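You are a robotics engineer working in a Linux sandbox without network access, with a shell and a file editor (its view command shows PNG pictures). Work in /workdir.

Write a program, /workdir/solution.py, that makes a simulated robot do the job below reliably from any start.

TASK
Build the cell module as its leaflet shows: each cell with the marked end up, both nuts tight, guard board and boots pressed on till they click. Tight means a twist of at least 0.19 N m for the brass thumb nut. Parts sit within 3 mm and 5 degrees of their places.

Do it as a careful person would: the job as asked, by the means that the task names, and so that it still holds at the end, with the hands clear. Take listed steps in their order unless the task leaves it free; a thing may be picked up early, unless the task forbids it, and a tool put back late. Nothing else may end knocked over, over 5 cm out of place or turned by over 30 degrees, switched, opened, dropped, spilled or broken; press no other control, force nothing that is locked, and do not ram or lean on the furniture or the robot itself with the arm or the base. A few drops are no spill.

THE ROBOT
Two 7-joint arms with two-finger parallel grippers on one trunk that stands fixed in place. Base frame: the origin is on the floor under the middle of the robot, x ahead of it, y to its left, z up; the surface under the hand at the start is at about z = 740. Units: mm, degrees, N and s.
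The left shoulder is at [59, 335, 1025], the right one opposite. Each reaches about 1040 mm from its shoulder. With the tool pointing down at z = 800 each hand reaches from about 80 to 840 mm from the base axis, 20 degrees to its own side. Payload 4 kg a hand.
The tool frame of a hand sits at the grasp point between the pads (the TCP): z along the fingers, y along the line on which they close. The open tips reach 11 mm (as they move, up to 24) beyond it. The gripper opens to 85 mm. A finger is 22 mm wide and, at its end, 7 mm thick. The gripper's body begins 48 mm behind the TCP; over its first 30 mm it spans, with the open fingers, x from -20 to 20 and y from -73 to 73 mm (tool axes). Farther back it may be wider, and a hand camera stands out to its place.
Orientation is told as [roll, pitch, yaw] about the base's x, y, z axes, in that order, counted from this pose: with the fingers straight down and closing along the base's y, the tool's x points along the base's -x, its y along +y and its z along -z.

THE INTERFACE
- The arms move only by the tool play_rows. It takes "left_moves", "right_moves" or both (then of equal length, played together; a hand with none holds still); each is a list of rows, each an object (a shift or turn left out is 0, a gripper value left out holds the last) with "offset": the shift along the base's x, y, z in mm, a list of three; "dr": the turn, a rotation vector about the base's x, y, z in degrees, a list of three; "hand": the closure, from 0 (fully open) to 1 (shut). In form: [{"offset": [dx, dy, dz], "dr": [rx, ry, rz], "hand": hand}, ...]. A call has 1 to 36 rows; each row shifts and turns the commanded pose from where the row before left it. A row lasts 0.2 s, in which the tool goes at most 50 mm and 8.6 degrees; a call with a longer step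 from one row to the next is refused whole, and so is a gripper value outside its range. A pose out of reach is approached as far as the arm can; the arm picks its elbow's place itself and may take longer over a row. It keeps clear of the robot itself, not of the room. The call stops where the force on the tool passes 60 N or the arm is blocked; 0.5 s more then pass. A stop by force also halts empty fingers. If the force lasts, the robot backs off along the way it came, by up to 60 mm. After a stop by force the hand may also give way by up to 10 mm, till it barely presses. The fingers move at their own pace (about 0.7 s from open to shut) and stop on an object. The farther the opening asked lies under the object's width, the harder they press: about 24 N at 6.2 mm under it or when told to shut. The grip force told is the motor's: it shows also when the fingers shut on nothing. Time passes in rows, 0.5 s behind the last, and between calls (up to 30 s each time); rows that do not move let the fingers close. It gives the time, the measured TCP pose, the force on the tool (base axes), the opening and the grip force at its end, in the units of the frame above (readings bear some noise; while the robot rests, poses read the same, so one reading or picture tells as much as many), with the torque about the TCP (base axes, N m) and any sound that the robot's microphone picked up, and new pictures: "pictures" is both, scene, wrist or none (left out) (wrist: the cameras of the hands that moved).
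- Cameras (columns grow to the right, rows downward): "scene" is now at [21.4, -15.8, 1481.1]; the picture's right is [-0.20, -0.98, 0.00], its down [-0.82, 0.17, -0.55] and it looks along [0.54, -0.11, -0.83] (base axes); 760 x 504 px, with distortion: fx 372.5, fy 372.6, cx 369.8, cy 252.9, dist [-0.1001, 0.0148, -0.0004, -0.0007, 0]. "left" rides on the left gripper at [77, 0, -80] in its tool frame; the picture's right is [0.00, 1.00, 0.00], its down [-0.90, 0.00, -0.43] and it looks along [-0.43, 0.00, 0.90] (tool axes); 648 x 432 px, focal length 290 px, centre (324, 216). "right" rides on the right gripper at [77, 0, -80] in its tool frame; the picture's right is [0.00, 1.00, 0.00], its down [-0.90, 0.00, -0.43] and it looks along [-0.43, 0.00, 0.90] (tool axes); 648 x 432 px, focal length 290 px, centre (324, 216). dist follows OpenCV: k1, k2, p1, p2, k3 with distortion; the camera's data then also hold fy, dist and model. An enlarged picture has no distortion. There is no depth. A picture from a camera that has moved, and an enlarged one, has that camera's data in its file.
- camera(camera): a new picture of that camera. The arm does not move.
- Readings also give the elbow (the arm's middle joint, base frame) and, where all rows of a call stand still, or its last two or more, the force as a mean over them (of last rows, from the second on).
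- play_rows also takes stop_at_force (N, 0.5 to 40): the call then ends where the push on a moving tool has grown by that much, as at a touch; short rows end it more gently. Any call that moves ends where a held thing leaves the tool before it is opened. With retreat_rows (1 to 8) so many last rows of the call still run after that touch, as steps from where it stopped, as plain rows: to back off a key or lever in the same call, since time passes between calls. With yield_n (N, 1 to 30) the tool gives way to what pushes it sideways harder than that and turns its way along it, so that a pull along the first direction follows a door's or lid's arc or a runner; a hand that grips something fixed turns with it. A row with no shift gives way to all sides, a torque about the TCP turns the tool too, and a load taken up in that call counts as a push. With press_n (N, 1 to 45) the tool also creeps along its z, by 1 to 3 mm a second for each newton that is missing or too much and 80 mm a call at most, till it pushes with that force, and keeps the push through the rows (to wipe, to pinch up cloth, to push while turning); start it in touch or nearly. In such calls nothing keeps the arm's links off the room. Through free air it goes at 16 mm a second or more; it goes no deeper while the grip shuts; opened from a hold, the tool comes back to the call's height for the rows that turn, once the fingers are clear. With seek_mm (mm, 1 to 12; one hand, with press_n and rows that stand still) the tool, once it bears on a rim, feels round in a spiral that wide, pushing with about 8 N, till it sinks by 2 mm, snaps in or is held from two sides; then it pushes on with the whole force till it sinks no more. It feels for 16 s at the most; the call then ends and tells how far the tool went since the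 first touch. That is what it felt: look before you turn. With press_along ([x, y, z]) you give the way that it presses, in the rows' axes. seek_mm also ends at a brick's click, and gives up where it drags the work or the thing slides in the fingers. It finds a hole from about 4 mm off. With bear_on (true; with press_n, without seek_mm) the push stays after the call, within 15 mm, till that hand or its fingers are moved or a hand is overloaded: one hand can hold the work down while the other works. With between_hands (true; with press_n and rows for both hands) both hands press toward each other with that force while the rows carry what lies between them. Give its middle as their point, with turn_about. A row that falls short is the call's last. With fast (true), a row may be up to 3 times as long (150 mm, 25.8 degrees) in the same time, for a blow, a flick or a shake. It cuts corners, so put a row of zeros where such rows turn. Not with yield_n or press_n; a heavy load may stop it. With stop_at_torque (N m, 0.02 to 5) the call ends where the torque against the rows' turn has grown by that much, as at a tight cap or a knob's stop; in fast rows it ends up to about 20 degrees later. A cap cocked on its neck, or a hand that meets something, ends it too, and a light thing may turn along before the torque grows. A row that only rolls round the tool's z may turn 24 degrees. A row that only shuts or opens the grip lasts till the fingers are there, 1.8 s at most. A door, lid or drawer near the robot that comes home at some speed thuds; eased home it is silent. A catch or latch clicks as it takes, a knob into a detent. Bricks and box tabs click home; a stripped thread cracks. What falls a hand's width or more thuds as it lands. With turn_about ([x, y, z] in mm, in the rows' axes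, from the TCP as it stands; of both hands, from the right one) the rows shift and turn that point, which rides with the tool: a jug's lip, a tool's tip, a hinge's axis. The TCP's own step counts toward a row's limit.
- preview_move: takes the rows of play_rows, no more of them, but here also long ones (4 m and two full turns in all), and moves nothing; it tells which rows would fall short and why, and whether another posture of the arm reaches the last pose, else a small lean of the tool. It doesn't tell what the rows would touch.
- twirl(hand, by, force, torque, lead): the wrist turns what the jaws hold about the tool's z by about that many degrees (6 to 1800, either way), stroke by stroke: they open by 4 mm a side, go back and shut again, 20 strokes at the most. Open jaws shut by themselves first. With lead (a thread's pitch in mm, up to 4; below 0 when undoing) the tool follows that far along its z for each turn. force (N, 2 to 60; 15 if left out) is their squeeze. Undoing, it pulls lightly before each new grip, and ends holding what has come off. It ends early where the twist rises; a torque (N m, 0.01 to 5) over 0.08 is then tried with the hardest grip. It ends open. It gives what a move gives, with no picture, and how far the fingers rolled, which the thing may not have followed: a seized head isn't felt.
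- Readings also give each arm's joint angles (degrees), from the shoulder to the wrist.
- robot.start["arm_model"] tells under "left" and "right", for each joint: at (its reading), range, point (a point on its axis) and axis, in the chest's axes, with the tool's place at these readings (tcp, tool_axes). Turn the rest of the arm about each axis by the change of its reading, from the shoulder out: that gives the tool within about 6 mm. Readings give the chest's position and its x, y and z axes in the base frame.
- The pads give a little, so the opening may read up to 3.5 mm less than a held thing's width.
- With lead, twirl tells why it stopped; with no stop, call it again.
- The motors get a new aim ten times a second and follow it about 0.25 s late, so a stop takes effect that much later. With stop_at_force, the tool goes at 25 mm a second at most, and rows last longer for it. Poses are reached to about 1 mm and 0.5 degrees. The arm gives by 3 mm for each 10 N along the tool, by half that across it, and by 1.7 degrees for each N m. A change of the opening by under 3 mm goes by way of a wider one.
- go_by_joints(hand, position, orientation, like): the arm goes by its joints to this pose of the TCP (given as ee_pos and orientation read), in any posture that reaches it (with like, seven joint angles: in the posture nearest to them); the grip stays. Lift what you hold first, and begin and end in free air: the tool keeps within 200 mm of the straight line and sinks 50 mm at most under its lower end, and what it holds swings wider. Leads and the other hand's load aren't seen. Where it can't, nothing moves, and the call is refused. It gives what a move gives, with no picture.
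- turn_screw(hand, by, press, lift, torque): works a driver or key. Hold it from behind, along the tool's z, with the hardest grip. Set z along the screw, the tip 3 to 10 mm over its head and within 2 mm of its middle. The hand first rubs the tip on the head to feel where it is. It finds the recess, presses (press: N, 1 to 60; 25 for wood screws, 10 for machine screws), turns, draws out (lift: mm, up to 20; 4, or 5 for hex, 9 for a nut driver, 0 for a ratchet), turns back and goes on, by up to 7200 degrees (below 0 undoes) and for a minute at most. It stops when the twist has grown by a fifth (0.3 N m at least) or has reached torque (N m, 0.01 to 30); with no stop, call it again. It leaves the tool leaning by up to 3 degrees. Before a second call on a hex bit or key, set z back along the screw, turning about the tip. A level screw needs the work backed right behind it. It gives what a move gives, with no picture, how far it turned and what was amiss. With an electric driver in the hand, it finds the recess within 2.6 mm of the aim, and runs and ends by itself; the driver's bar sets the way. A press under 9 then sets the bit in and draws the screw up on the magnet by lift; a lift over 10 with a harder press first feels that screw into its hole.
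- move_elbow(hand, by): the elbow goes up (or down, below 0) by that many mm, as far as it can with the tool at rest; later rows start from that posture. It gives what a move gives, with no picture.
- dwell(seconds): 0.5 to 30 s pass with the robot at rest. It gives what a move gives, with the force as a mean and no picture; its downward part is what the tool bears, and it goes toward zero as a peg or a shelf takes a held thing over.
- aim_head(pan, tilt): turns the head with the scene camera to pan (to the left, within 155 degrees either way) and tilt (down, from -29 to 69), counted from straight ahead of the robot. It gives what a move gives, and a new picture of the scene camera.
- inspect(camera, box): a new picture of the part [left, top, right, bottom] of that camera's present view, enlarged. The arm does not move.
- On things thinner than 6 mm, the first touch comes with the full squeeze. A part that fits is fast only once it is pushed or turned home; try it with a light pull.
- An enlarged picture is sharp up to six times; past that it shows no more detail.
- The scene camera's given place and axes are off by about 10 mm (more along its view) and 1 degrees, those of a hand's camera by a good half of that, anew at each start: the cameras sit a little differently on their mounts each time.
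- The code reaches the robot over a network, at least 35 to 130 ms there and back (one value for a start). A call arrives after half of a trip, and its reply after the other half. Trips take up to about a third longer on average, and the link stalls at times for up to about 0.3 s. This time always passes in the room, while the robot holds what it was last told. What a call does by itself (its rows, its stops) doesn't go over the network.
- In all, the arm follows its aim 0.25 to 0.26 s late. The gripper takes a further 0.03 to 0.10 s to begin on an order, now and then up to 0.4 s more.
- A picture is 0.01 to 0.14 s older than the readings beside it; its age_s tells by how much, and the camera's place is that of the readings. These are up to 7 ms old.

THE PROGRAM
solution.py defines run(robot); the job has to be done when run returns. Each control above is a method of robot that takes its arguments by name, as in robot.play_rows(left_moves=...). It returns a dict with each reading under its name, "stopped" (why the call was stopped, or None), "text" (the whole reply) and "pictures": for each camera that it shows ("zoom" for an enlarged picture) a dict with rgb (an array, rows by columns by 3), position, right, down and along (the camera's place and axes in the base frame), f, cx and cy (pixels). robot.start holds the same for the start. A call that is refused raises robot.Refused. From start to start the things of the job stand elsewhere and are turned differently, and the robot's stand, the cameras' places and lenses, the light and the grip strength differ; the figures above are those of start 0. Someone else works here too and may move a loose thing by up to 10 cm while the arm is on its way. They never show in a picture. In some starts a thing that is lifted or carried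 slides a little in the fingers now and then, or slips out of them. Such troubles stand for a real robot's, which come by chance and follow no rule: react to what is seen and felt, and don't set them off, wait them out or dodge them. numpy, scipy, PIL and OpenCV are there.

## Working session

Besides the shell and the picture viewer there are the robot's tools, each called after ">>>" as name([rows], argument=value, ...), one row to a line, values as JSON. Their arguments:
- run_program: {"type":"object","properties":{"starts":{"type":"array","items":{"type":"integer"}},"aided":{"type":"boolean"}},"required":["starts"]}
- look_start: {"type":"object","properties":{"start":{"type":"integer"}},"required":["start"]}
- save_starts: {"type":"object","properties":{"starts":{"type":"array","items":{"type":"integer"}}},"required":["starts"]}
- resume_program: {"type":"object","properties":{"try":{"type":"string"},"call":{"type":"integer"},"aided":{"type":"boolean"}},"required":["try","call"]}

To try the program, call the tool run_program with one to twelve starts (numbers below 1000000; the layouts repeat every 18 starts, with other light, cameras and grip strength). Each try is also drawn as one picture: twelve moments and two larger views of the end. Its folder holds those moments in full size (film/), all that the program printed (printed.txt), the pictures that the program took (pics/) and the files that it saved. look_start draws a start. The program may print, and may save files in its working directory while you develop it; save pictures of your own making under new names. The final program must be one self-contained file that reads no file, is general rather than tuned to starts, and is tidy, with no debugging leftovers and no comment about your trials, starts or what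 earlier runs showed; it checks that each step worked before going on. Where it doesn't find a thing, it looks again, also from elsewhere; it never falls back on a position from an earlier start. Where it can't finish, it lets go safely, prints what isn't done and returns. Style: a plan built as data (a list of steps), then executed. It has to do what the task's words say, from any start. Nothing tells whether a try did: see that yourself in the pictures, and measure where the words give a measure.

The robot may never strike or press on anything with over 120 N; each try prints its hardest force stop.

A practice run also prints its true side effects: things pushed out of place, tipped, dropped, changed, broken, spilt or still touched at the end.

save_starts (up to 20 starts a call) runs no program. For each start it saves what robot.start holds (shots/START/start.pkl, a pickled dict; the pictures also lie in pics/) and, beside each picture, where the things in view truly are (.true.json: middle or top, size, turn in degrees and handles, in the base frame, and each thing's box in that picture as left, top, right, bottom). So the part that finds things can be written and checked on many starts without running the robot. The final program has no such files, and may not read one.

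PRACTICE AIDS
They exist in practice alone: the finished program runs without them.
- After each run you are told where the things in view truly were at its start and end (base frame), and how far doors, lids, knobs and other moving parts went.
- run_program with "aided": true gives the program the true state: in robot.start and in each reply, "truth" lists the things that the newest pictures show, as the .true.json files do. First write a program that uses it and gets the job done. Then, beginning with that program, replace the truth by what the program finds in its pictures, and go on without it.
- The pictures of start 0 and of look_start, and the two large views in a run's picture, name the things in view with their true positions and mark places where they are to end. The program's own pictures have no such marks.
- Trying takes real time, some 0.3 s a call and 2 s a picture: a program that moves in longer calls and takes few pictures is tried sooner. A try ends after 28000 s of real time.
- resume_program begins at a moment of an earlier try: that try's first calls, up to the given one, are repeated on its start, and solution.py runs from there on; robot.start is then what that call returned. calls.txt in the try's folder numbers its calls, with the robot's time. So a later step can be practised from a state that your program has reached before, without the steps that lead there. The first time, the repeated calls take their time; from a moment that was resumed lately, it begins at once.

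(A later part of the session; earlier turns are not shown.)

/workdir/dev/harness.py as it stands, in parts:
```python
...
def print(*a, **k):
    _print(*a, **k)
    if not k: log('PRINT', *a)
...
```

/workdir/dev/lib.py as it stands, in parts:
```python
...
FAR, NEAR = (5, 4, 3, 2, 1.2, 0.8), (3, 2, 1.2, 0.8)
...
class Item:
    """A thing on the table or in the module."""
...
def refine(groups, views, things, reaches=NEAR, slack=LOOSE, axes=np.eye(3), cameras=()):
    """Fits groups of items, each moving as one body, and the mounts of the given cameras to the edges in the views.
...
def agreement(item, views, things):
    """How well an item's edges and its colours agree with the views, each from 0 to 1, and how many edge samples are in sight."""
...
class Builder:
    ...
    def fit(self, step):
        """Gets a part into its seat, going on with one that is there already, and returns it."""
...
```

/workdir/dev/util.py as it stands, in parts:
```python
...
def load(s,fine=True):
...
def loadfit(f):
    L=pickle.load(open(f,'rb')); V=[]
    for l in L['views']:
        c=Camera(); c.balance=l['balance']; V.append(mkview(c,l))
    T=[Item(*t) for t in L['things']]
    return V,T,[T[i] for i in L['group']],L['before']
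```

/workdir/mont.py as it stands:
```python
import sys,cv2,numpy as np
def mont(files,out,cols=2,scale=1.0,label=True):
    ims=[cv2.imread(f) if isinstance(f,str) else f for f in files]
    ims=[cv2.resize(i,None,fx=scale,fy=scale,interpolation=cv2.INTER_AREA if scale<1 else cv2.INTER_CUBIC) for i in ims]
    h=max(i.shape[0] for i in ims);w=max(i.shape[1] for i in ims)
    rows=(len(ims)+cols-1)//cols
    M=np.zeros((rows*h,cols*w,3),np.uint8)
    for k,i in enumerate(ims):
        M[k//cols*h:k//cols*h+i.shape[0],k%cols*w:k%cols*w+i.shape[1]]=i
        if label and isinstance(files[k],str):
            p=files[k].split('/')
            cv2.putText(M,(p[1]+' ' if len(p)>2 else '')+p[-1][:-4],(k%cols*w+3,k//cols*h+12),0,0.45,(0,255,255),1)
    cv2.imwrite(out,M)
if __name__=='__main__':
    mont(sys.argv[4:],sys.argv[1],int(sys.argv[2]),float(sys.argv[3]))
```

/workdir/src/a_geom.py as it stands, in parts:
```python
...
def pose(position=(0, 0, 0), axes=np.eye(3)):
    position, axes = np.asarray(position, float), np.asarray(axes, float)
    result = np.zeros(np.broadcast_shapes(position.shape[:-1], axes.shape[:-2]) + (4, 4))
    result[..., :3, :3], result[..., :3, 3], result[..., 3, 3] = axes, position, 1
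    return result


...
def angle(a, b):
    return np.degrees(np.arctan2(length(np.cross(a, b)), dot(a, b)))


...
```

```bash
cd /workdir && cat src/a_geom.py; cat dev/harness.py; cat mk.sh build.sh sm lg
```

```text
"""Builds the cell module of the leaflet with two arms.

The hand cameras survey the table and are calibrated on what they see. Every part is a model
of boxes and cylinders that is found by its colours and fitted to the edges in the pictures.
PLAN lists the leaflet's steps; each one is picked, measured in the hand, fitted by feel and checked.
Units: mm, degrees, N, s. A pose is a 4 x 4 matrix in the robot's base frame.
"""
import itertools
import re
from collections import namedtuple
from functools import cached_property, lru_cache

import cv2
import numpy as np
from scipy import ndimage
from scipy.optimize import least_squares
from scipy.spatial.transform import Rotation

# ---------------------------------------------------------------- geometry

X, Y, Z = np.eye(3)
TABLE = 740


def rot(vector):
    """Rotation matrices from rotation vectors in degrees."""
    return Rotation.from_rotvec(np.asarray(vector, float), degrees=True).as_matrix()


def rotvec(matrix):
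    return Rotation.from_matrix(matrix).as_rotvec(degrees=True)


def pose(position=(0, 0, 0), axes=np.eye(3)):
    position, axes = np.asarray(position, float), np.asarray(axes, float)
    result = np.zeros(np.broadcast_shapes(position.shape[:-1], axes.shape[:-2]) + (4, 4))
    result[..., :3, :3], result[..., :3, 3], result[..., 3, 3] = axes, position, 1
    return result


def inverse(frame):
    axes = np.swapaxes(frame[..., :3, :3], -1, -2)
    return pose(-(axes @ frame[..., :3, 3:])[..., 0], axes)


def shifted(frame, offset):
    return pose(frame[..., :3, 3] + offset, frame[..., :3, :3])


def apply(frame, points):
    """Points of a frame (or of a stack of frames) in the frame's parent."""
    origin = frame[:3, 3] if frame.ndim == 2 else frame[..., None, :3, 3]
    return np.asarray(points) @ np.swapaxes(frame[..., :3, :3], -1, -2) + origin


def dot(a, b):
    return np.einsum('...i,...i->...', a, b)


def length(vector):
    return np.sqrt(dot(vector, vector))


def unit(vector):
    return vector / (length(vector)[..., None] + 1e-9)


def angle(a, b):
    return np.degrees(np.arctan2(length(np.cross(a, b)), dot(a, b)))


def swing(a, b):
    """The smallest rotation that turns direction a into direction b."""
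    return rot(unit(np.cross(a, b) + 1e-7 * X) * angle(a, b)[..., None])


def gap(a, b):
    """Distance and angle between two poses."""
    return length(a[:3, 3] - b[:3, 3]), length(rotvec(a[:3, :3] @ b[:3, :3].T))


class Solids:
    """A set of boxes and cylinders, for clearances and lines of sight."""

    def __init__(self, frames, halves, rounds):
        self.frames = np.reshape(frames, (-1, 4, 4))
        self.halves = np.reshape(halves, (-1, 3))
        self.rounds = np.asarray(rounds, bool)

    @staticmethod
    def union(sets):
        sets = list(sets) + [Solids([], [], [])]
        return Solids(*(np.concatenate([getattr(s, name) for s in sets]) for name in ('frames', 'halves', 'rounds')))

    def moved(self, frame):
        return Solids(frame @ self.frames, self.halves, self.rounds)

    def grown(self, margin):
        return Solids(self.frames, self.halves + margin, self.rounds)

    def near(self, points, radius):
        keep = self.distances(np.reshape(points, (-1, 3))).min(axis=1) < radius
        return Solids(self.frames[keep], self.halves[keep], self.rounds[keep])

    def distances(self, points):
        """Signed distance from each solid (rows) to each point (columns)."""
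        local = np.abs(apply(inverse(self.frames), points))
        local[self.rounds, :, 0] = length(local[self.rounds, :, :2])
        local[self.rounds, :, 1] = 0
        local -= self.halves[:, None]
        deepest = np.maximum(np.maximum(local[..., 0], local[..., 1]), local[..., 2])
        return length(np.maximum(local, 0)) + np.minimum(deepest, 0)

    def distance(self, points):
        return self.distances(np.reshape(points, (-1, 3))).min(axis=0, initial=999).reshape(np.shape(points)[:-1])

    def entries(self, starts, ends):
        """How far along each line, from 0 to 1, it first enters a solid; 1 if it enters none."""
        back = inverse(self.frames)
        start = apply(back, starts)
        ray = apply(back, np.atleast_2d(ends)) - start + 1e-9
        half = np.maximum(self.halves - 0.25, 0.01)[:, None]
        a, b = (-half - start) / ray, (half - start) / ray
        enter, leave = np.minimum(a, b).max(axis=2), np.maximum(a, b).min(axis=2)
        square = dot(ray[..., :2], ray[..., :2])
        middle = -dot(start[..., :2], ray[..., :2]) / square
        chord = np.sqrt(np.maximum(middle ** 2 - (dot(start[..., :2], start[..., :2]) - half[..., 0] ** 2) / square, 0))
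        chord[~self.rounds] = np.inf
        enter, leave = np.maximum(enter, middle - chord).clip(0), np.minimum(leave, middle + chord)
        return np.where(enter < leave, enter, 1).min(axis=0, initial=1)

    def hides(self, points, eye):
        return self.entries(points, eye) < 1


class Relief:
    """How high the solids rise over each square millimetre of the table."""

    CORNER, SIZE = np.array([100, -800]), np.array([1100, 1500])

    def __init__(self, solids):
        self.heights = np.full(self.SIZE, TABLE, np.float32)
        for frame, half, is_round in zip(solids.frames, solids.halves + 0.5, solids.rounds):
            middle, extent = frame[:2, 3] - self.CORNER, np.abs(frame[:2, :3]) @ half + 1
            patch = tuple(map(slice, *np.clip([middle - extent, middle + extent], 0, self.SIZE).astype(int)))
            feet = np.insert(np.mgrid[patch].reshape(2, -1).T + self.CORNER, 2, TABLE, axis=1)
            rise = 500 * (1 - Solids(frame, half, [is_round]).entries(feet + 500 * Z, feet))
            self.heights[patch] = np.maximum(self.heights[patch], TABLE + rise.reshape(self.heights[patch].shape))
        self.widened = {0: self.heights}

    def under(self, points, margin=0):
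        """The greatest height within a margin round each point."""
        if margin not in self.widened:
            self.widened[margin] = cv2.dilate(self.heights, cv2.getStructuringElement(cv2.MORPH_ELLIPSE, (2 * margin + 1,) * 2))
        cells = np.clip(points[..., :2] - self.CORNER + 0.5, 0, self.SIZE - 1).astype(int)
        return self.widened[margin][cells[..., 0], cells[..., 1]]


Shape = namedtuple('Shape', 'centre half colour round dome slopes', defaults=[False, 0, None])


def box(size_x, size_y, bottom, top, colour=None, x=0, y=0):
    """A box; with no height, a rectangle that is drawn on a face."""
    return Shape(np.array([x, y, (bottom + top) / 2]), np.array([size_x, size_y, top - bottom]) / 2, colour)


def rod(diameter, bottom, top, colour=None, x=0, y=0, dome=0, slopes=(0, 90)):
    """An upright cylinder; with no height, a hole or disc that is drawn on a face.

    Its top rim is rounded by dome and joins two faces with the given slopes.
    """
    return box(diameter, diameter, bottom, top, colour, x, y)._replace(round=True, dome=dome, slopes=slopes)


def spread(half, step):
    count = max(1, int(round(2 * half / step)))
    return ((np.arange(count) + 0.5) / count * 2 - 1) * half


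def ring(radius, step):
    turns = spread(np.pi, min(step / radius, np.pi / 4))
    return np.stack([np.cos(turns), np.sin(turns), 0 * turns], axis=1)


def faces(shape):
    """Which ways along z a shape's flat faces look; a mark at the very bottom looks down."""
    return (1, -1) if shape.half[2] else (1,) if shape.centre[2] else (-1,)


def shape_edges(shape, step):
    """Rows of (point, tangent, normals of the two faces, radius if the edge is a rounded one)."""
    centre, half, ends = shape.centre, shape.half, faces(shape)
    if shape.round:
        for end, out in itertools.product(ends, ring(half[0], step)):
            dome, normals = shape.dome * (end > 0), (Z * end, out if half[2] else Z * end)
            if dome:
                normals = [Z * np.cos(slope) + out * np.sin(slope) for slope in np.radians(shape.slopes)]
            yield centre + out * (half[0] - dome) + Z * end * (half[2] - dome), np.cross(Z, out), *normals, dome
        for side, z in itertools.product(ends if half[2] else (), spread(half[2] - shape.dome / 2, step)):
            yield centre + Z * (z - shape.dome / 2), Z * side, Z, -Z, half[0]
        return
    for along, first, second in ((X, Z, Y), (Y, Z, X), (Z, X, Y))[:3 if half[2] else 2]:
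        for a, b, t in itertools.product(ends, (1, -1), spread(half @ along, step)):
            yield centre + along * t + (first * a + second * b) * half, along, first * a, second * b if half[2] else Z, 0


def shape_skin(shape, step):
    """Rows of (point, normal) all over a shape."""
    centre, half = shape.centre, shape.half
    for normal, first, second in ((Z, X, Y), (X, Y, Z), (Y, Z, X))[:1 if shape.round or not half[2] else 3]:
        for side, a, b in itertools.product(faces(shape), spread(half @ first, step), spread(half @ second, step)):
            if not shape.round or np.hypot(a, b) < half[0] - 0.5:
                yield centre + normal * side * half + first * a + second * b, normal * side
    if shape.round and half[2]:
        for out, z in itertools.product(ring(half[0], step), spread(half[2], step)):
            yield centre + out * half[0] + Z * z, out


class Model:
    """A part's shapes, with samples of its visible edges and of its coloured skin. z is up when it is built in."""

    def __init__(self, key, step, shapes):
        self.key, self.shapes = COLOURS.index(key), shapes
        solid = [s for s in shapes if s.half[2]]
        self.solids = Solids([pose(s.centre) for s in solid], [s.half for s in solid], [s.round for s in solid])
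        self.round = all(s.round for s in shapes)
        self.height = max(s.centre[2] + s.half[2] for s in solid)
        self.middle = Z * self.height / 2
        self.flip = pose(Z * self.height, rot(180 * X))
        self._sample_edges(step)
        self._sample_skin(1.2 * step)
        self.radius = length(self.hull - self.middle).max()

    def _sample_edges(self, step):
        rows = [(*row, index) for index, shape in enumerate(self.shapes) for row in shape_edges(shape, step)]
        point, tangent, first, second, limb, owner = map(np.array, zip(*rows))
        beside, over, across = (self.solids.distance(point + 0.2 * (a * first + b * second)) < 0
                                for a, b in ((1, -1), (-1, 1), (1, 1)))
        seam = (limb == 0) & (dot(first, second) == 0) & ((beside ^ over) & ~across | beside & over)
        self.points, self.tangents, self.firsts, self.seconds, self.limbs, self.owners = (
            column[~seam] for column in (point, tangent, first, second, limb, owner))
        self.hull = self.points + self.limbs[:, None] * unit(self.firsts + self.seconds)

    def _sample_skin(self, step):
        rows = []
        for index, shape in enumerate(self.shapes):
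            later = [s for s in self.shapes[index + 1:] if not s.half[2]]
            marks = Solids([pose(s.centre) for s in later], [s.half for s in later], [s.round for s in later])
            point, normal = map(np.array, zip(*shape_skin(shape, step)))
            bare = (self.solids.distance(point + 0.2 * normal) > 0) & (marks.distance(point) > 0.3)
            rows += [(p, n, COLOURS.index(shape.colour)) for p, n in zip(point[bare], normal[bare])]
        self.skin, self.normals, self.colours = map(np.array, zip(*rows))
        inner = self.skin - 3 * self.normals
        self.core = np.vstack([self.middle, inner[self.solids.distance(inner) < -2.9]])

    def outline(self, eye):
        """The edge samples as seen from an eye in the model's frame, and which ones face it."""
        sight = eye - self.points
        side = unit(np.cross(self.tangents, sight))
        limb = self.limbs * np.where(dot(side, self.firsts + self.seconds) < 0, -1, 1)
        first, second = dot(sight, self.firsts) > 0, dot(sight, self.seconds) > 0
        return self.points + limb[:, None] * side, np.where(limb == 0, first | second, first ^ second)

    def turn_between(self, a, b):
        """The angle between two poses; of a round part, between the lines of its axis."""
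        return 90 - abs(90 - angle(a[:3, 2], b[:3, 2])) if self.round else gap(a, b)[1]



# ======== development harness ========
import pickle, sys, os, time, traceback, glob
np.set_printoptions(suppress=True, precision=2, linewidth=220)
LOG = dict(n=0, pic=0, t0=time.time(), out=None, B=None)
def log(*a):
    import re; print(re.sub(r'(?<=\S) +', ' ', ' '.join(map(str, a))).replace('[ ', '[').replace(' ]', ']').replace("'", ''), file=LOG['out'], flush=True)
def yawtilt(p): return np.array([*np.degrees(np.arcsin(p[:2, 2].clip(-1, 1))), np.degrees(np.arctan2(p[1, 0], p[0, 0]))])
def draw(view, items, others=None, gamma=.75):
    im = (255 * (view.rgb[:, :, ::-1] / 255.) ** gamma).astype(np.uint8).copy()
    for it in items:
        l, f = it.model.outline(apply(inverse(it.pose), view.eye)); P = apply(it.pose, l)[f]
        P = P[~Solids.union([it.solids, view.blockers, solids_of(others or [], it)]).hides(P + unit(view.eye - P) * np.minimum(it.model.limbs[f], 3)[:, None], view.eye)]
        for u in view.project(P)[0]:
            if abs(u).max() < 5000: cv2.circle(im, (int(u[0] * 16), int(u[1] * 16)), 14, (255, 0, 255), -1, cv2.LINE_AA, 4)
    return im
_call = Rig.call
def call(self, control, **kw):
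    LOG['n'] += 1
    r = _call(self, control, **kw)
    if control in ('play_rows', 'twirl', 'dwell', 'go_by_joints', 'move_elbow'):
        h = kw.get('hand') or ('left' if 'left_moves' in kw else 'right'); a = self.arms[h == 'right']
        rows = kw.get(h + '_moves', []); B = LOG['B']; rel = ''
        if B and B.bench.module and a.load:
            p = inverse(B.bench.base.pose) @ a.pose @ a.in_hand; rel = f"L{p[:3, 3].round(1)}{yawtilt(p).round(1)}"
        snd = {k: v for k, v in r.items() if k not in KNOWN and not k.startswith(('left', 'right', 'stopped'))}
        log(f"  #{LOG['n']} t{r['time']:.0f} {h[0]} {control if not rows else len(rows)}", np.sum([x['offset'] for x in rows], 0).round(1) if rows else '', {k: v for k, v in kw.items() if 'moves' not in k and k not in ('hand', 'press_along')} or '',
            'F', np.round(r.get(h + '_mean force', a.read('ft_force')), 1), f"w{a.opening:.1f}", rel, ('STOP ' + str(r['stopped'])[:110]) if r['stopped'] else '', snd or '')
    return r
KNOWN = {'time', 'stopped', 'text', 'pictures', 'truth', 'chest position', 'chest axes', 'head pan, tilt'}
Rig.call = call
_refine = refine
def refine(groups, views, things, *a, **k):
    caller = sys._getframe(1).f_code.co_name
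    before = [g[0].pose for g in groups]
    _refine(groups, views, things, *a, **k)
    if caller != 'settle' and len(groups) == 1 and views:
        it = groups[0][0]; LOG['pic'] += 1
        d = it.pose[:3, :3] @ before[0][:3, :3].T
        log(f"  fit{LOG['pic']} {caller} {it.kind} at {it.centre.round(1)} moved {it.centre - apply(before[0], it.model.middle)} {rotvec(d)} agree {np.array(agreement(it, views, things))}")
        cv2.imwrite(f"fit{LOG['pic']:03d}.jpg", draw(views[0], groups[0], things), [1, 85])
        if os.path.exists('/workdir/dev/KEEP') and len(views) == 1:
            pickle.dump(dict(views=[dict(rgb=v.rgb, given=v.frame, f=v.f, centre=v.centre, balance=v.camera.balance, blockers=(v.blockers.frames, v.blockers.halves, v.blockers.rounds)) for v in views],
                         things=[(t.kind, t.pose) for t in things], group=[things.index(t) for t in groups[0] if t in things], before=before[0]), open(f"fit{LOG['pic']:03d}.pkl", 'wb'))
def save_state(B, index):
    b = B.bench
    pickle.dump(dict(index=index, things=[(t.kind, t.pose) for t in b.things], module=[b.things.index(t) for t in b.module], middle=b.middle, model=B.rig.readings['arm_model'],
                     cams=[(c.correction, c.balance) for c in B.rig.cameras], n=LOG['n'], time=B.rig.readings['time'], at=[a.pose for a in B.rig.arms]), open(f'state{index:02d}.pkl', 'wb'))
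    log(f"STATE {index} call {LOG['n']} real {time.time() - LOG['t0']:.0f}s cpu {time.process_time():.0f}s")
def dump_views(views):
    return [dict(rgb=v.rgb, given=v.frame, f=v.f, centre=v.centre, balance=v.camera.balance, blockers=(v.blockers.frames, v.blockers.halves, v.blockers.rounds)) for v in views]
_print = print
def print(*a, **k):
    _print(*a, **k)
    if not k: log('PRINT', *a)
_take_stock = Bench.take_stock
def take_stock(self, finder, suspect=None, **k):
    before = list(self.things)
    pickle.dump(dict(views=dump_views(finder.views), things=[(t.kind, t.pose) for t in before], group=[before.index(t) for t in self.module], before=dict(corner=finder.corner, size=finder.size, suspect=before.index(suspect) if suspect in before else None, options=k)), open(f"stock{LOG['n']:04d}.pkl", 'wb'))
    _take_stock(self, finder, suspect, **k)
    f = lambda ts: [f'{t.kind}{t.centre.round(0)}{angle(t.pose[:3, 2], Z):.0f}' for t in ts]
    log('STOCK', LOG['n'], len(finder.views), 'gone', f(t for t in before if t not in self.things), 'new', f(t for t in self.things if t not in before) if before else '', 'missing', list(filter(self.missing, KIT)), 'LOST' * int(self.module_lost))
Bench.take_stock = take_stock
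_fit_module = Bench.fit_module
def fit_module(self, views, *a):
    _fit_module(self, views, *a)
    e, _, n = np.array([agreement(item, views, self.things) for item in self.module]).T
    log(f'  module edges {e @ n / max(n.sum(), 1):.2f} of {n.sum():.0f}')
Bench.fit_module = fit_module
_grip = Builder.grip
def grip(self, m):
    t = m.item.pose @ m.pick; g = m.goal @ m.place
    log(f"MOVE {m.item.kind}{m.item.centre.round(0)}{angle(m.item.pose[:3, 2], Z):.0f} {m.cost:.0f}{m.arm.name[0]} w{m.grip.width} d{m.grip.depth} {angle(t[:3,2],-Z):.0f}/{angle(g[:3,2],-Z):.0f} to {m.goal[:3, 3].round(0)}")
    _grip(self, m)
Builder.grip = grip
_carry_out = Builder.carry_out
def carry_out(self, step):
    index = [s is step for s in PLAN].index(True)
    if index < len(self.bench.module) - 1: return
    if index > LOG.get('last', 99): raise Trouble('enough')
    save_state(self, index); log('STEP', index, step.name)
    _carry_out(self, step)
Builder.carry_out = carry_out
_init = Builder.__init__
def init(self, robot):
    LOG['B'] = self; LOG['resume'] = None
    if robot.start['time'] >= 1:
        here = np.array([robot.start['left_ee_pos'], robot.start['right_ee_pos']])
        S = [(pickle.load(open(f, 'rb')), f) for f in glob.glob('/workdir/runs/*/state*.pkl')]
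        s, f = min(S, key=lambda sf: np.abs(np.array(sf[0]['at'])[:, :3, 3] - here).sum() + abs(sf[0]['time'] - robot.start['time']))
        log('resumed from', f, s['time'], robot.start['time']); robot.start.setdefault('arm_model', s['model']); LOG['resume'] = s
    _init(self, robot)
Builder.__init__ = init
_first_survey = Bench.first_survey
def first_survey(b):
    s = LOG['resume']
    if s:
        b.things = [Item(*t) for t in s['things']]; b.module = [b.things[i] for i in s['module']]; b.middle = s['middle']; LOG['n'] = s['n']
        for c, (corr, bal) in zip(b.rig.cameras, s['cams']): c.correction, c.balance = corr, bal
    else:
        _first_survey(b)
        for t in b.things: log(t.kind, t.centre, yawtilt(t.pose))
Bench.first_survey = first_survey
_run = run
def run(robot):
    LOG['out'] = open('out.txt', 'w'); cv2.setNumThreads(1)
    try:
        _run(robot); after(LOG['B'])
    except Exception:
        log('CRASH', traceback.format_exc())
    log(f"END real {time.time() - LOG['t0']:.0f}s cpu {time.process_time():.0f}s")
def after(B):
    b = B.bench; arm = B.rig.arms[int(b.base.centre[1] < 0)]
    views = b.tour(arm, [(b.base.pose[:3, 3] + 60 * Z, h, 40) for h in (0, -90, 180, 90)], 280)
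    for t in B.rig.readings.get('truth') or []: log('TRUE', t['name'], apply(inverse(b.base.pose), t['centre']).round(1), t['tilt'])
    for t in b.module[-5:]: _refine([[t]], views, b.things, FAR, (3, 3, 3, .1, .1, .1))
    log('FINAL', *[f'{t.kind}{(inverse(b.base.pose) @ t.pose)[:3, 3].round(1)}' for t in b.module[-5:]])
    cv2.imwrite('final.jpg', np.hstack([v.rgb[:, :, ::-1] for v in views]))
    b.park()
#!/bin/sh
# mk.sh [x_file]: development build of solution.py
cd /workdir && ./build.sh && cat dev/lib.py dev/harness.py dev/${1:-x_run}.py > solution.py && python -c "import ast;ast.parse(open('solution.py').read())"
#!/bin/sh
cd /workdir; cat src/*.py > dev/lib.py
#!/bin/sh
# sm run: summary of each try
for d in /workdir/runs/$1*; do echo "== ${d##*/}"; awk '/^STEP/{s=$2} /^(PRINT|CRASH|END|FINAL)/||(/^STOCK/&&!/new missing \[\]/)||/seek_mm|heard: [^s]/{print s": "$0}' $d/out.txt | cut -c1-${W:-190} | head -${N:-14}; done
#!/bin/sh
# lg run from [to]: log of steps
sed -n "/^STEP $2 /,/^STATE ${3:-99} /p" /workdir/runs/$1/out.txt | cut -c1-${W:-200} | grep -v '^  File\|^    \|^Traceback\|^left\|^chest\|^head\|^right_\(el\|jo\)'
```

```bash
cd /workdir && ls dev dev/KEEP; ls runs | tail -12; cat dev/util.py; cat dev/det.py; ls /tmp/*.py 2>/dev/null | tail -5; df -h /workdir | tail -1
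```

```text
dev/KEEP

dev:
KEEP
b1.py
b2.py
b3.py
b4.py
b5.py
ba0.py
cache
cal1.py
det.py
det1.py
det2.py
dims.pkl
dims.py
dz.py
ed.py
env.py
env2.py
env3.py
env4.py
grip.py
h0.py
harness.py
lib.py
odd.py
old
ov.py
plan.py
pv.py
pv2.py
sv.py
t.py
util.py
x_b.py
x_run.py
x_survey.py
x_tip.py
018_start2
018_start6
018_start8
019_start2
020_start36
020_start39
020_start40
020_start41
020_start44
020_start47
020_start49
020_start53
import os
os.environ['OMP_NUM_THREADS']=os.environ['OPENBLAS_NUM_THREADS']='1'
import pickle,glob,sys,time,json
sys.path[:0]=['/workdir','/workdir/dev']
from lib import *
import lib
from mont import mont
cv2.setNumThreads(1)
np.set_printoptions(suppress=True,linewidth=200,precision=2)
def draw(view,items,others=None,k=2,crop=None,gamma=.75):
    """overlay of model edges; crop=(point, mm, px)"""
    im=(255*(view.rgb[:,:,::-1]/255.)**gamma).astype(np.uint8)
    if crop is None: A=np.array([[k,0,(k-1)/2],[0,k,(k-1)/2]],float); sz=tuple(int(v*k) for v in view.size)
    else:
        u,z=view.project(np.array(crop[0],float)); k=crop[2]/(crop[1]*view.f/z); A=np.array([[k,0,crop[2]/2-k*u[0]],[0,k,crop[2]/2-k*u[1]]]); sz=(crop[2],crop[2])
    im=cv2.warpAffine(im,A,sz,flags=cv2.INTER_CUBIC)
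    for it in items:
        l,f=it.model.outline(apply(inverse(it.pose),view.eye)); P=apply(it.pose,l)[f]
        P=P[~Solids.union([it.solids,view.blockers,solids_of(others or [],it)]).hides(P+unit(view.eye-P)*np.minimum(it.model.limbs[f],3)[:,None],view.eye)]
        for u in view.project(P)[0]@A[:,:2].T+A[:,2]:
            if abs(u).max()<5000: cv2.circle(im,(int(u[0]*16),int(u[1]*16)),12,(255,0,255),-1,cv2.LINE_AA,4)
    return im
KIND={'module base':'base','temperature sensor':'sensor','teal cell':'cell','spacer sleeve':'sleeve','upper cell holder':'holder','copper bus plate':'plate','clamp cover':'cover'}
def survey_log(s): return pickle.load(open(glob.glob(f'/workdir/runs/00[56]_start{s}/log.pkl')[0],'rb'))
def truth(s):
    T={}
    for c in ('scene','left','right'):
        for t in json.load(open(f'/workdir/shots/{s}/pics/000_{c}.true.json'))['things']: T[(t['name'],tuple(t['centre']))]=t
    return list(T.values())
def mkview(cam,l):
    v=View.__new__(View); v.camera=cam; v.rgb=l['rgb']; v.given=l['given']; v.f=l['f']; v.centre=l['centre']; v.size=np.array(v.rgb.shape[1::-1]); v.blockers=Solids(*l['blockers']) if 'blockers' in l else Solids([],[],[]); return v
NEW=[18,21,22,24,25,29,30,31,32,35]
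def load(s,fine=True):
    cams={n:Camera() for n in ('left','right','scene')}; cams['first']=cams['scene']
    if s>=18:
        L=pickle.load(open(f'/workdir/runs/012_start{s}/log.pkl','rb'))
        V=[mkview(cams[l['name']],l) for l in L['views']][1:]
    else:
        V=[View(cams[l['h']],l['pic'],None if l['h']=='scene' else pose(*l['pose'])@CAMERA_MOUNT) for l in survey_log(s) if 'dist' not in l['pic']]
    T=truth(s%18); mid=np.mean([t['centre'] for t in T if 'plate' in t['name']],axis=0)+[-11,-46,0]
    f=f'/workdir/dev/cache/cal{s}.pkl'
    if not os.path.exists(f):
        calibrate_mounts(V,mid); pickle.dump({n:c.correction for n,c in cams.items()},open(f,'wb'))
    if fine and os.path.exists(f[:-4]+'b.pkl'): f=f[:-4]+'b.pkl'
    for n,c in pickle.load(open(f,'rb')).items(): cams[n].correction=c
    del cams['first']
    if hasattr(lib,'balance_colours'): lib.balance_colours(V)
    return V,cams,mid,T
def loadfit(f):
    L=pickle.load(open(f,'rb')); V=[]
    for l in L['views']:
        c=Camera(); c.balance=l['balance']; V.append(mkview(c,l))
    T=[Item(*t) for t in L['things']]
    return V,T,[T[i] for i in L['group']],L['before']
from util import *
from multiprocessing import Pool
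def job(s):
    V,cams,mid,T=load(s,False); out=[]; t0=time.time()
    F=Finder(V,mid+[-35,0,0],np.array([355,420])); known=[]
    for k in ('mat','base','cover','holder','cell','plate','nut'): known+=F.find(k,KIT[k].count,known,['upright'])
    for _ in range(2): refine([[i] for i in known],V,known,cameras=list(cams.values()))
    known=[]
    pickle.dump({n:c.correction for n,c in cams.items()},open(f'/workdir/dev/cache/cal{s}b.pkl','wb'))
    F=Finder(V,mid+[-35,0,0],np.array([355,420])); t1=time.time()
    for kind in KIT:
        n=KIT[kind].count-sum(i.kind==kind for i in known)
        if n: known+=F.find(kind,n,known)
        if kind=='mat':
            if not known: return f'{s} NO MAT'
            m=known[-1].pose; m=pose((*m[:2,3],TABLE),swing(m[:3,2],Z)@m[:3,:3])
            S=[Item(k,m@p) for k,p in SURROUNDINGS.items()]; refine([[i] for i in S],V,S,FAR,SLIDING); known+=S
    t2=time.time()
    for kind in KIT:
        K=[i for i in known if i.kind==kind]
        tt=[t_ for t_ in T if KIND.get(t_['name'])==kind]
        err=max([min([length(it.centre-t_['centre']) for it in K]+[99]) for t_ in tt]+[0])
        out.append(f"{kind[:3]}{min([quality(i,V,known) for i in K]+[1])*100:.0f}"+(f" ERR{err:.0f}" if err>2.5 else '')+(' MISSING' if len(K)<KIT[kind].count else ''))
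    pickle.dump([(i.kind,i.pose) for i in known],open(f'/workdir/dev/cache/items{s}.pkl','wb'))
    return f'{s} {t1-t0:.0f}+{t2-t1:.0f}s '+' '.join(out)
if __name__=='__main__':
    for r in Pool(2,maxtasksperchild=1).imap(job,[int(a) for a in sys.argv[1:]]): print(r,flush=True)
/tmp/t.py
/dev/vda        252G  4.7G   77G   6% /
```

```bash
cd /workdir && grep -h "^TRUE" runs/020*_36*/out.txt runs/020*_39*/out.txt | head -60; grep -h "boot" runs/020*49*/out.txt | cut -c1-200 | head -30
```

```text
red boot [663.2 -297.58 748.15] [-3.88 85.79 -174.51]
black boot [638.18 -222.58 754.69] [0.13 0.22 -42.3]
STEP 18 red boot
MOVE red boot[663. -298. 748.]92 71r w18 d5.0 44/50 to [341. -38. 756.]
  fit113 grip red boot at [662.8 -297.7 748.1] moved [-0.42 -0.1 0.] [0. 0. -1.22] agree [0.55 0.96 46.]
  fit114 measure_load red boot at [339.3 -39.4 810.4] moved [-0.39 -0.55 -0.43] [-0.18 -0.57 -0.01] agree [0.5 0.8 37.]
PRINT red boot: the right hand has met something
  fit117 take_stock red boot at [348.1 -34.3 764.9] moved [-3.87 -0.21 -3.6] [-6.63 -2.98 29.04] agree [0.35 0.41 280.]
STOCK 487 10 gone [red boot[348. -34. 765.]7] new [red boot[369. -35. 762.]75] missing [] 
PRINT red boot: there is no way to grip the red boot
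  fit119 take_stock red boot at [368.4 -35.1 762.2] moved [-1.1 0.01 0.49] [-18.95 -14.47 4.96] agree [0.7 0.93 222.]
PRINT red boot: there is no way to grip the red boot
  fit121 take_stock red boot at [368.6 -35.1 761.9] moved [0.2 0.04 -0.32] [-15.59 -2.83 0.45] agree [0.72 0.94 221.]
PRINT red boot: there is no way to grip the red boot
  fit123 take_stock red boot at [368.3 -35.1 762.6] moved [-0.34 0.01 0.64] [-21.3 -3.58 1.63] agree [0.69 0.93 226.]
PRINT red boot: there is no way to grip the red boot
  fit125 take_stock red boot at [368.6 -35. 762.2] moved [0.32 0.03 -0.31] [-5.81 -0.3 0.12] agree [0.72 0.93 224.]
PRINT red boot: there is no way to grip the red boot
PRINT Stopped: 6 attempts at the red boot have failed. Not done: red boot, black boot.grep: runs/020*_36*/out.txt: No such file or directory
grep: runs/020*_39*/out.txt: No such file or directory
```

```bash
cd /workdir && grep -h "^TRUE" runs/020_start36/out.txt | head -40; ./build.sh; cat > /tmp/f.py <<'E'
import sys; sys.path[:0]=['/workdir/dev']
from util import *
import re
rows=[]
for d in sorted(glob.glob('/workdir/runs/020*')):
    for l in open(d+'/out.txt'):
        m=re.match(r'  fit(\d+) (grip|measure_load|watch) (red boot|black boot|nut|sensor) ',l)
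        if not m: continue
        V,T,G,b=loadfit(f'{d}/fit{int(m[1]):03d}.pkl')
        it=G[0] if G else Item(m[3],b)
        O=[t for t in T if t is not it]
        fl=Item(it.kind,it.pose@it.model.flip)
        refine([[it],[fl]],V,O,NEAR,(2,2,2,3,3,3))
        rows.append((m[3],m[2],d[-2:],np.array(agreement(it,V,O)),np.array(agreement(fl,V,O))))
for r in sorted(rows,key=lambda r:r[:2]): print(*r[:3],f'{r[3][0]:.2f} {r[3][1]:.2f} | {r[4][0]:.2f} {r[4][1]:.2f}  ratio {r[4][0]*r[4][1]/r[3][0]/r[3][1]:.2f}')
E
(ulimit -v 2500000; timeout 550 python /tmp/f.py | awk '{k=$1" "$2; if($2=="boot")k=k" "$3; a[k]=a[k]" "$(NF-7)":"$NF} END{for(k in a)print k, a[k]}')
```

```text
TRUE module base [-0.5 0.6 54.7] 2
TRUE temperature sensor [-0.2 -0.4 34.7] 2
TRUE teal cell [14.6 21.5 47.1] 2
TRUE teal cell [13.7 -20.7 47.1] 2
TRUE teal cell [-13.2 -20.8 47.3] 178
TRUE teal cell [-13.6 20.7 47.3] 178
TRUE teal cell [-42.1 -20.4 46.4] 2
TRUE teal cell [-42.4 21.1 46.5] 2
TRUE teal cell [42.6 -21.2 46.9] 178
TRUE teal cell [42.5 21.3 47.] 178
TRUE spacer sleeve [-72.5 0.2 36.5] 2
TRUE spacer sleeve [72.3 -0. 36.8] 2
TRUE upper cell holder [-0.2 0.3 76.7] 2
TRUE copper bus plate [-28.3 0.4 82.9] 2
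TRUE copper bus plate [28.5 -0.2 82.5] 2
TRUE clamp cover [0.3 0. 91.7] 2
red boot watch  36:1.14 39:0.98 40:1.04 41:1.02 44:1.14 47:0.96
nut measure_load  36:0.59 36:0.58 39:0.79 39:0.55 40:0.60 40:0.64 41:0.64 41:0.61 44:0.18 44:0.38 44:0.53 47:0.68 47:0.18 47:0.27 49:0.90 49:0.34 49:0.72
black boot grip  36:0.84 39:0.95 40:0.88 41:0.95 44:1.03 47:0.89
black boot measure_load  36:0.80 39:0.85 40:0.54 41:0.83 44:0.76 47:0.80
sensor watch  36:0.10 39:0.13 40:0.10 41:0.13 44:0.15 47:0.22 49:0.09 53:0.12
nut grip  36:0.55 36:0.56 39:0.62 39:0.50 40:0.55 40:0.54 41:0.55 41:0.63 44:0.59 44:0.27 44:0.64 47:0.57 47:0.49 47:0.64 49:0.49 49:0.55 49:0.66
sensor grip  36:0.02 39:0.04 40:0.03 41:0.05 44:0.04 47:0.05 49:0.04 53:0.05
nut watch  36:0.62 36:0.61 36:0.63 36:0.63 36:0.70 36:0.98 36:0.64 36:0.63 36:0.62 36:0.64 36:0.64 36:0.64 39:0.65 39:0.62 39:0.64 39:0.64 39:0.63 39:0.62 39:0.71 39:0.68 39:0.72 39:0.75 39:0.95 40:0.64 40:0.65 40:0.64 40:0.65 40:0.64 40:0.75 40:0.82 40:0.91 40:0.82 40:0.79 40:0.81 40:0.91 41:0.68 41:0.88 41:0.81 41:0.94 41:0.92 41:0.84 41:0.62 41:0.62 41:0.63 41:0.66 41:0.79 41:0.92 44:0.64 44:0.63 44:0.62 44:0.65 44:0.65 44:0.94 44:0.63 44:0.60 44:0.63 44:0.61 44:0.80 44:0.90 47:0.66 47:0.64 47:0.64 47:0.65 47:0.79 47:0.91 47:0.74 47:0.88 47:0.82 47:0.88 47:0.69 47:0.58 49:0.65 49:0.67 49:0.72 49:0.69 49:0.80 49:0.93 49:0.63 49:0.63 49:0.62 49:0.64 49:0.63 49:0.66
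red boot grip  36:0.93 39:0.75 40:0.98 41:0.87 44:1.05 47:0.89 49:1.16
sensor measure_load  36:0.04 39:0.03 40:0.09 41:0.04 44:0.03 47:0.07 49:0.05 53:0.07
red boot measure_load  36:0.82 39:0.82 40:0.86 41:0.83 44:0.80 47:0.79 49:1.58
black boot watch  36:0.94 39:0.97 40:1.18 41:0.93 44:0.66 47:0.88
```

```bash
cd /workdir && cat > /tmp/f.py <<'E'
import sys; sys.path[:0]=['/workdir/dev']
from util import *
def test(tag,V,T):
    o=[]
    for it in T:
        if 'boot' not in it.kind: continue
        O=[t for t in T if t is not it]
        if agreement(it,V,O).samples<60: continue
        fl=Item(it.kind,it.pose@it.model.flip)
        refine([[it],[fl]],V,O,FAR)
        a,b=agreement(it,V,O),agreement(fl,V,O)
        o.append(f'{it.kind[:3]} tilt {angle(it.pose[:3,2],Z):.0f} {a[0]:.2f} {a[1]:.2f} n{a[2]} | {b[0]:.2f} {b[1]:.2f} r {b[0]*b[1]/a[0]/a[1]:.2f}')
    if o: print(tag,len(V),*o)
for d in sorted(glob.glob('/workdir/runs/020*')):
    T0=[Item(*t) for t in pickle.load(open(d+'/state00.pkl','rb'))['things']]
    for f in sorted(glob.glob(d+'/stock*.pkl')):
        V,T,G,b=loadfit(f); test(f[-16:],V,T or T0)
for s in (13,31):
    V,cams,mid,_=load(s); test(s,V,[Item(*t) for t in pickle.load(open(f'/workdir/dev/cache/items{s}.pkl','rb'))])
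E
(ulimit -v 2500000; timeout 550 python /tmp/f.py)
```

```text
36/stock0039.pkl 18 red tilt 5 0.72 0.98 n445 | 0.66 0.96 r 0.90 bla tilt 3 0.65 0.91 n368 | 0.59 0.88 r 0.87
36/stock0191.pkl 10 red tilt 18 0.63 0.98 n167 | 0.56 0.95 r 0.87
36/stock0406.pkl 10 red tilt 4 0.71 0.96 n544 | 0.64 0.95 r 0.89 bla tilt 18 0.59 0.96 n92 | 0.48 0.95 r 0.81
36/stock0533.pkl 10 red tilt 13 0.61 0.98 n150 | 0.55 0.92 r 0.85 bla tilt 2 0.63 0.84 n142 | 0.55 0.85 r 0.87
39/stock0040.pkl 18 red tilt 4 0.69 0.95 n350 | 0.64 0.93 r 0.90 bla tilt 4 0.67 0.92 n407 | 0.59 0.90 r 0.86
39/stock0312.pkl 10 bla tilt 13 0.67 0.96 n128 | 0.67 0.88 r 0.91
40/stock0038.pkl 18 red tilt 3 0.75 0.98 n399 | 0.66 0.96 r 0.86 bla tilt 2 0.72 0.99 n268 | 0.66 0.98 r 0.92
40/stock0355.pkl 5 red tilt 7 0.71 0.98 n204 | 0.63 0.96 r 0.87
41/stock0039.pkl 18 red tilt 1 0.75 0.95 n249 | 0.65 0.96 r 0.88 bla tilt 0 0.71 0.91 n298 | 0.60 0.90 r 0.84
41/stock0393.pkl 10 bla tilt 4 0.55 0.95 n91 | 0.56 0.89 r 0.96
44/stock0041.pkl 18 red tilt 4 0.71 0.98 n408 | 0.65 0.96 r 0.89 bla tilt 1 0.69 0.92 n297 | 0.56 0.92 r 0.81
44/stock0411.pkl 10 red tilt 5 0.75 0.98 n484 | 0.66 0.96 r 0.87 bla tilt 4 0.66 0.90 n304 | 0.56 0.90 r 0.86
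47/stock0041.pkl 18 red tilt 3 0.75 0.97 n360 | 0.70 0.97 r 0.92 bla tilt 3 0.72 0.93 n382 | 0.63 0.92 r 0.88
47/stock0316.pkl 10 red tilt 6 0.68 0.95 n256 | 0.63 0.95 r 0.92 bla tilt 2 0.72 0.89 n356 | 0.62 0.88 r 0.85
47/stock0432.pkl 10 red tilt 5 0.71 0.95 n420 | 0.63 0.95 r 0.88 bla tilt 6 0.71 0.92 n428 | 0.63 0.90 r 0.87
47/stock0493.pkl 10 red tilt 4 0.70 0.95 n373 | 0.62 0.94 r 0.88 bla tilt 5 0.71 0.91 n348 | 0.64 0.89 r 0.88
49/stock0038.pkl 18 red tilt 84 0.70 0.97 n348 | 0.71 0.99 r 1.04 bla tilt 2 0.75 0.92 n407 | 0.67 0.91 r 0.88
49/stock0487.pkl 10 red tilt 9 0.35 0.39 n450 | 0.24 0.40 r 0.70 bla tilt 14 0.65 0.86 n116 | 0.60 0.80 r 0.85
49/stock0509.pkl 10 bla tilt 2 0.65 0.88 n93 | 0.61 0.87 r 0.93 red tilt 91 0.76 0.98 n296 | 0.44 0.91 r 0.54
49/stock0531.pkl 10 bla tilt 2 0.65 0.90 n92 | 0.60 0.89 r 0.90 red tilt 91 0.76 0.98 n299 | 0.43 0.94 r 0.54
49/stock0553.pkl 10 bla tilt 10 0.68 0.90 n105 | 0.62 0.83 r 0.84 red tilt 91 0.75 0.98 n296 | 0.45 0.90 r 0.55
49/stock0575.pkl 10 bla tilt 10 0.64 0.93 n98 | 0.59 0.82 r 0.81 red tilt 91 0.75 0.99 n296 | 0.43 0.95 r 0.55
53/stock0039.pkl 18 red tilt 1 0.71 0.95 n334 | 0.64 0.97 r 0.91 bla tilt 0 0.73 0.93 n293 | 0.65 0.91 r 0.87
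53/stock0428.pkl 10 red tilt 16 0.67 0.99 n106 | 0.60 0.98 r 0.89 bla tilt 5 0.71 0.92 n277 | 0.61 0.90 r 0.84
53/stock0550.pkl 10 red tilt 19 0.59 1.00 n80 | 0.61 0.98 r 1.03 bla tilt 5 0.71 0.90 n277 | 0.63 0.90 r 0.88
13 24 red tilt 85 0.65 1.00 n279 | 0.55 0.96 r 0.81 bla tilt 3 0.68 0.96 n152 | 0.65 0.94 r 0.93
31 18 red tilt 86 0.61 0.94 n302 | 0.62 0.96 r 1.03 bla tilt 0 0.72 0.94 n297 | 0.61 0.90 r 0.82
```

```bash
cd /workdir && grep -B6 -A6 "fell short by 79" runs/020_start39/out.txt | cut -c1-220; grep -n "" runs/020_start39/calls.txt | sed -n 284,292p | cut -c1-250; grep -h "snap" runs/020*/out.txt | cut -c1-150
```

```text
  fit55 watch sleeve at [471.8 -161.3 784.5] moved [-0.05 -0.02 1.21] [0.03 0. -0.] agree [0.67 0.42 92.]
STATE 11 call 286 real 521s cpu 81s
STEP 11 upper holder
MOVE holder[738. -94. 760.]0 28r w72 d9.5 0/2 to [420. -111. 806.]
  #287 t586 r 36 [224.4 66.5 55.] F [-0.7 -1. 0.5] w82.4 
  #288 t588 r 10 [27.2 8.1 -77.2] F [0.5 -0.1 0.6] w82.4 
PRINT upper holder: the right arm fell short by 79 mm (out of reach)
  #289 t595 r 28 [-326.7 -407.6 188.9] F [-0.3 -0.4 0.] w82.4 
  #290 t601 l 21 [273.2 -568.4 -113.6] F [0.3 -0.1 0.] w85.1 
  #292 t609 l 36 [21.2 26.7 -1.5] F [-0. 0. 0.2] w85.1 
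  #293 t610 l 1 [0. 0. 0.] F [0. 0.4 -0.3] w85.1 
  #295 t614 l 18 [11.7 42.2 -15.9] F [-0.1 0. 0.1] w85.1 
  #297 t618 l 14 [-41.1 -56.2 10.2] F [0.2 -0.2 0.] w85.1 
284:284 574.5 s play_rows
285:285 576.4 s play_rows
286:286 576.5 s inspect
287:287 585.8 s play_rows
288:288 588.4 s play_rows
289:289 595.3 s play_rows
290:290 601.0 s play_rows
291:291 601.0 s inspect
292:292 609.2 s play_rows
  #608 t1609 r 4 [0. 0. 0.] {press_n: 12} F [-1.2 0.4 7.] w30.9 L[0.2 -0.9 103.2][0.1 0.3 0.1] {heard: snap}
  #630 t1647 r 5 [0.4 -0.1 0.] {press_n: 12} F [1.9 -1.3 9.6] w17.6 L[97.7 -24.8 13.][0.4 0. -0.3] {heard: snap}
  #665 t1711 r 10 [0. 0. 0.] {press_n: 15} F [-0.9 -0.1 11.6] w0.0 {heard: snap}
  #455 t1244 r 4 [0. 0. 0.] {press_n: 6} F [-1.1 2.4 4.1] w31.0 L[-0.8 0.9 104.][-0.1 -0.7 -0.] {heard: snap}
  #475 t1277 r 4 [-0.4 0.3 -0.] {press_n: 8} F [-2.2 2. 2.2] w18.0 L[99.3 -25.5 15.][0.1 -0. 0.4] {heard: snap}
  #497 t1318 r 4 [-0.2 -0.3 0.] {press_n: 12, seek_mm: 3} F [-1.1 -0.3 7.4] w17.6 L[-98.8 -25.1 14.2][1.3 0.2 0.1] STOP stopped in row 4 (right hand):
  #560 t1479 r 4 [0. 0. 0.] {press_n: 6} F [2.5 -1.4 4.2] w30.7 L[1.3 0. 103.9][-0.4 0.1 -0.] {heard: snap}
  #591 t1528 r 10 [0. 0. 0.] {press_n: 15} F [-3.5 -1.4 12.4] w0.0 {heard: snap}
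  #609 t1559 r 4 [0.6 -0.1 0.] {press_n: 6} F [2.1 -1.2 4.4] w17.7 L[-99.9 -25.5 15.7][-0.1 -0.2 0.1] {heard: snap}
  #506 t1362 r 4 [0. 0. 0.] {press_n: 6} F [0.5 2.2 3.8] w31.2 L[-0.6 -0.9 103.6][0.2 0.4 0.3] {heard: snap}
  #524 t1393 r 4 [0. 0. 0.] {press_n: 8} F [0.9 -1.2 3.4] w18.0 L[99.1 -26. 13.4][0.5 0.2 0.] {heard: snap}
  #546 t1434 r 4 [0. 0. 0.] {press_n: 12, seek_mm: 3} F [-0.1 -0.4 7.3] w17.7 L[-98.7 -25.6 13.][1.7 0.7 -0.1] STOP stopped in row 4 (right hand): it 
  #546 t1402 r 4 [0. 0. 0.] {press_n: 12, seek_mm: 3} F [-0.9 0.2 7.7] w30.7 L[-0.8 -0.4 103.1][-0.2 0.5 -0.1] STOP stopped in row 4 (right hand): it 
  #579 t1466 r 10 [0. 0. 0.] {press_n: 15} F [-3.9 -1.9 12.3] w0.0 {heard: snap}
  #598 t1495 r 4 [0. 0. 0.] {press_n: 8} F [-0.5 -0.5 3.3] w18.1 L[-101.5 -26.2 15.3][-0. 0.1 -0.2] {heard: snap}
  #626 t1602 r 4 [0. 0. 0.] {press_n: 6} F [-1.3 -3.6 4.1] w31.2 L[0.5 0.3 104.3][-0.1 -0.1 0.3] {heard: snap}
  #643 t1628 r 4 [0. 0. 0.] {press_n: 8} F [-1.5 -0.8 4.3] w17.7 L[101. -26. 15.4][0. -0. 0.1] {heard: snap}
  #676 t1695 r 10 [0. 0. 0.] {press_n: 15} F [-3.6 -3.4 12.2] w0.3 {heard: snap}
  #434 t1204 r 4 [0. 0. 0.] {press_n: 8} F [0.2 0.1 0.1] w31.2 L[0.5 -0.2 103.][-0.1 -0.4 -0.1] {heard: snap}
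```

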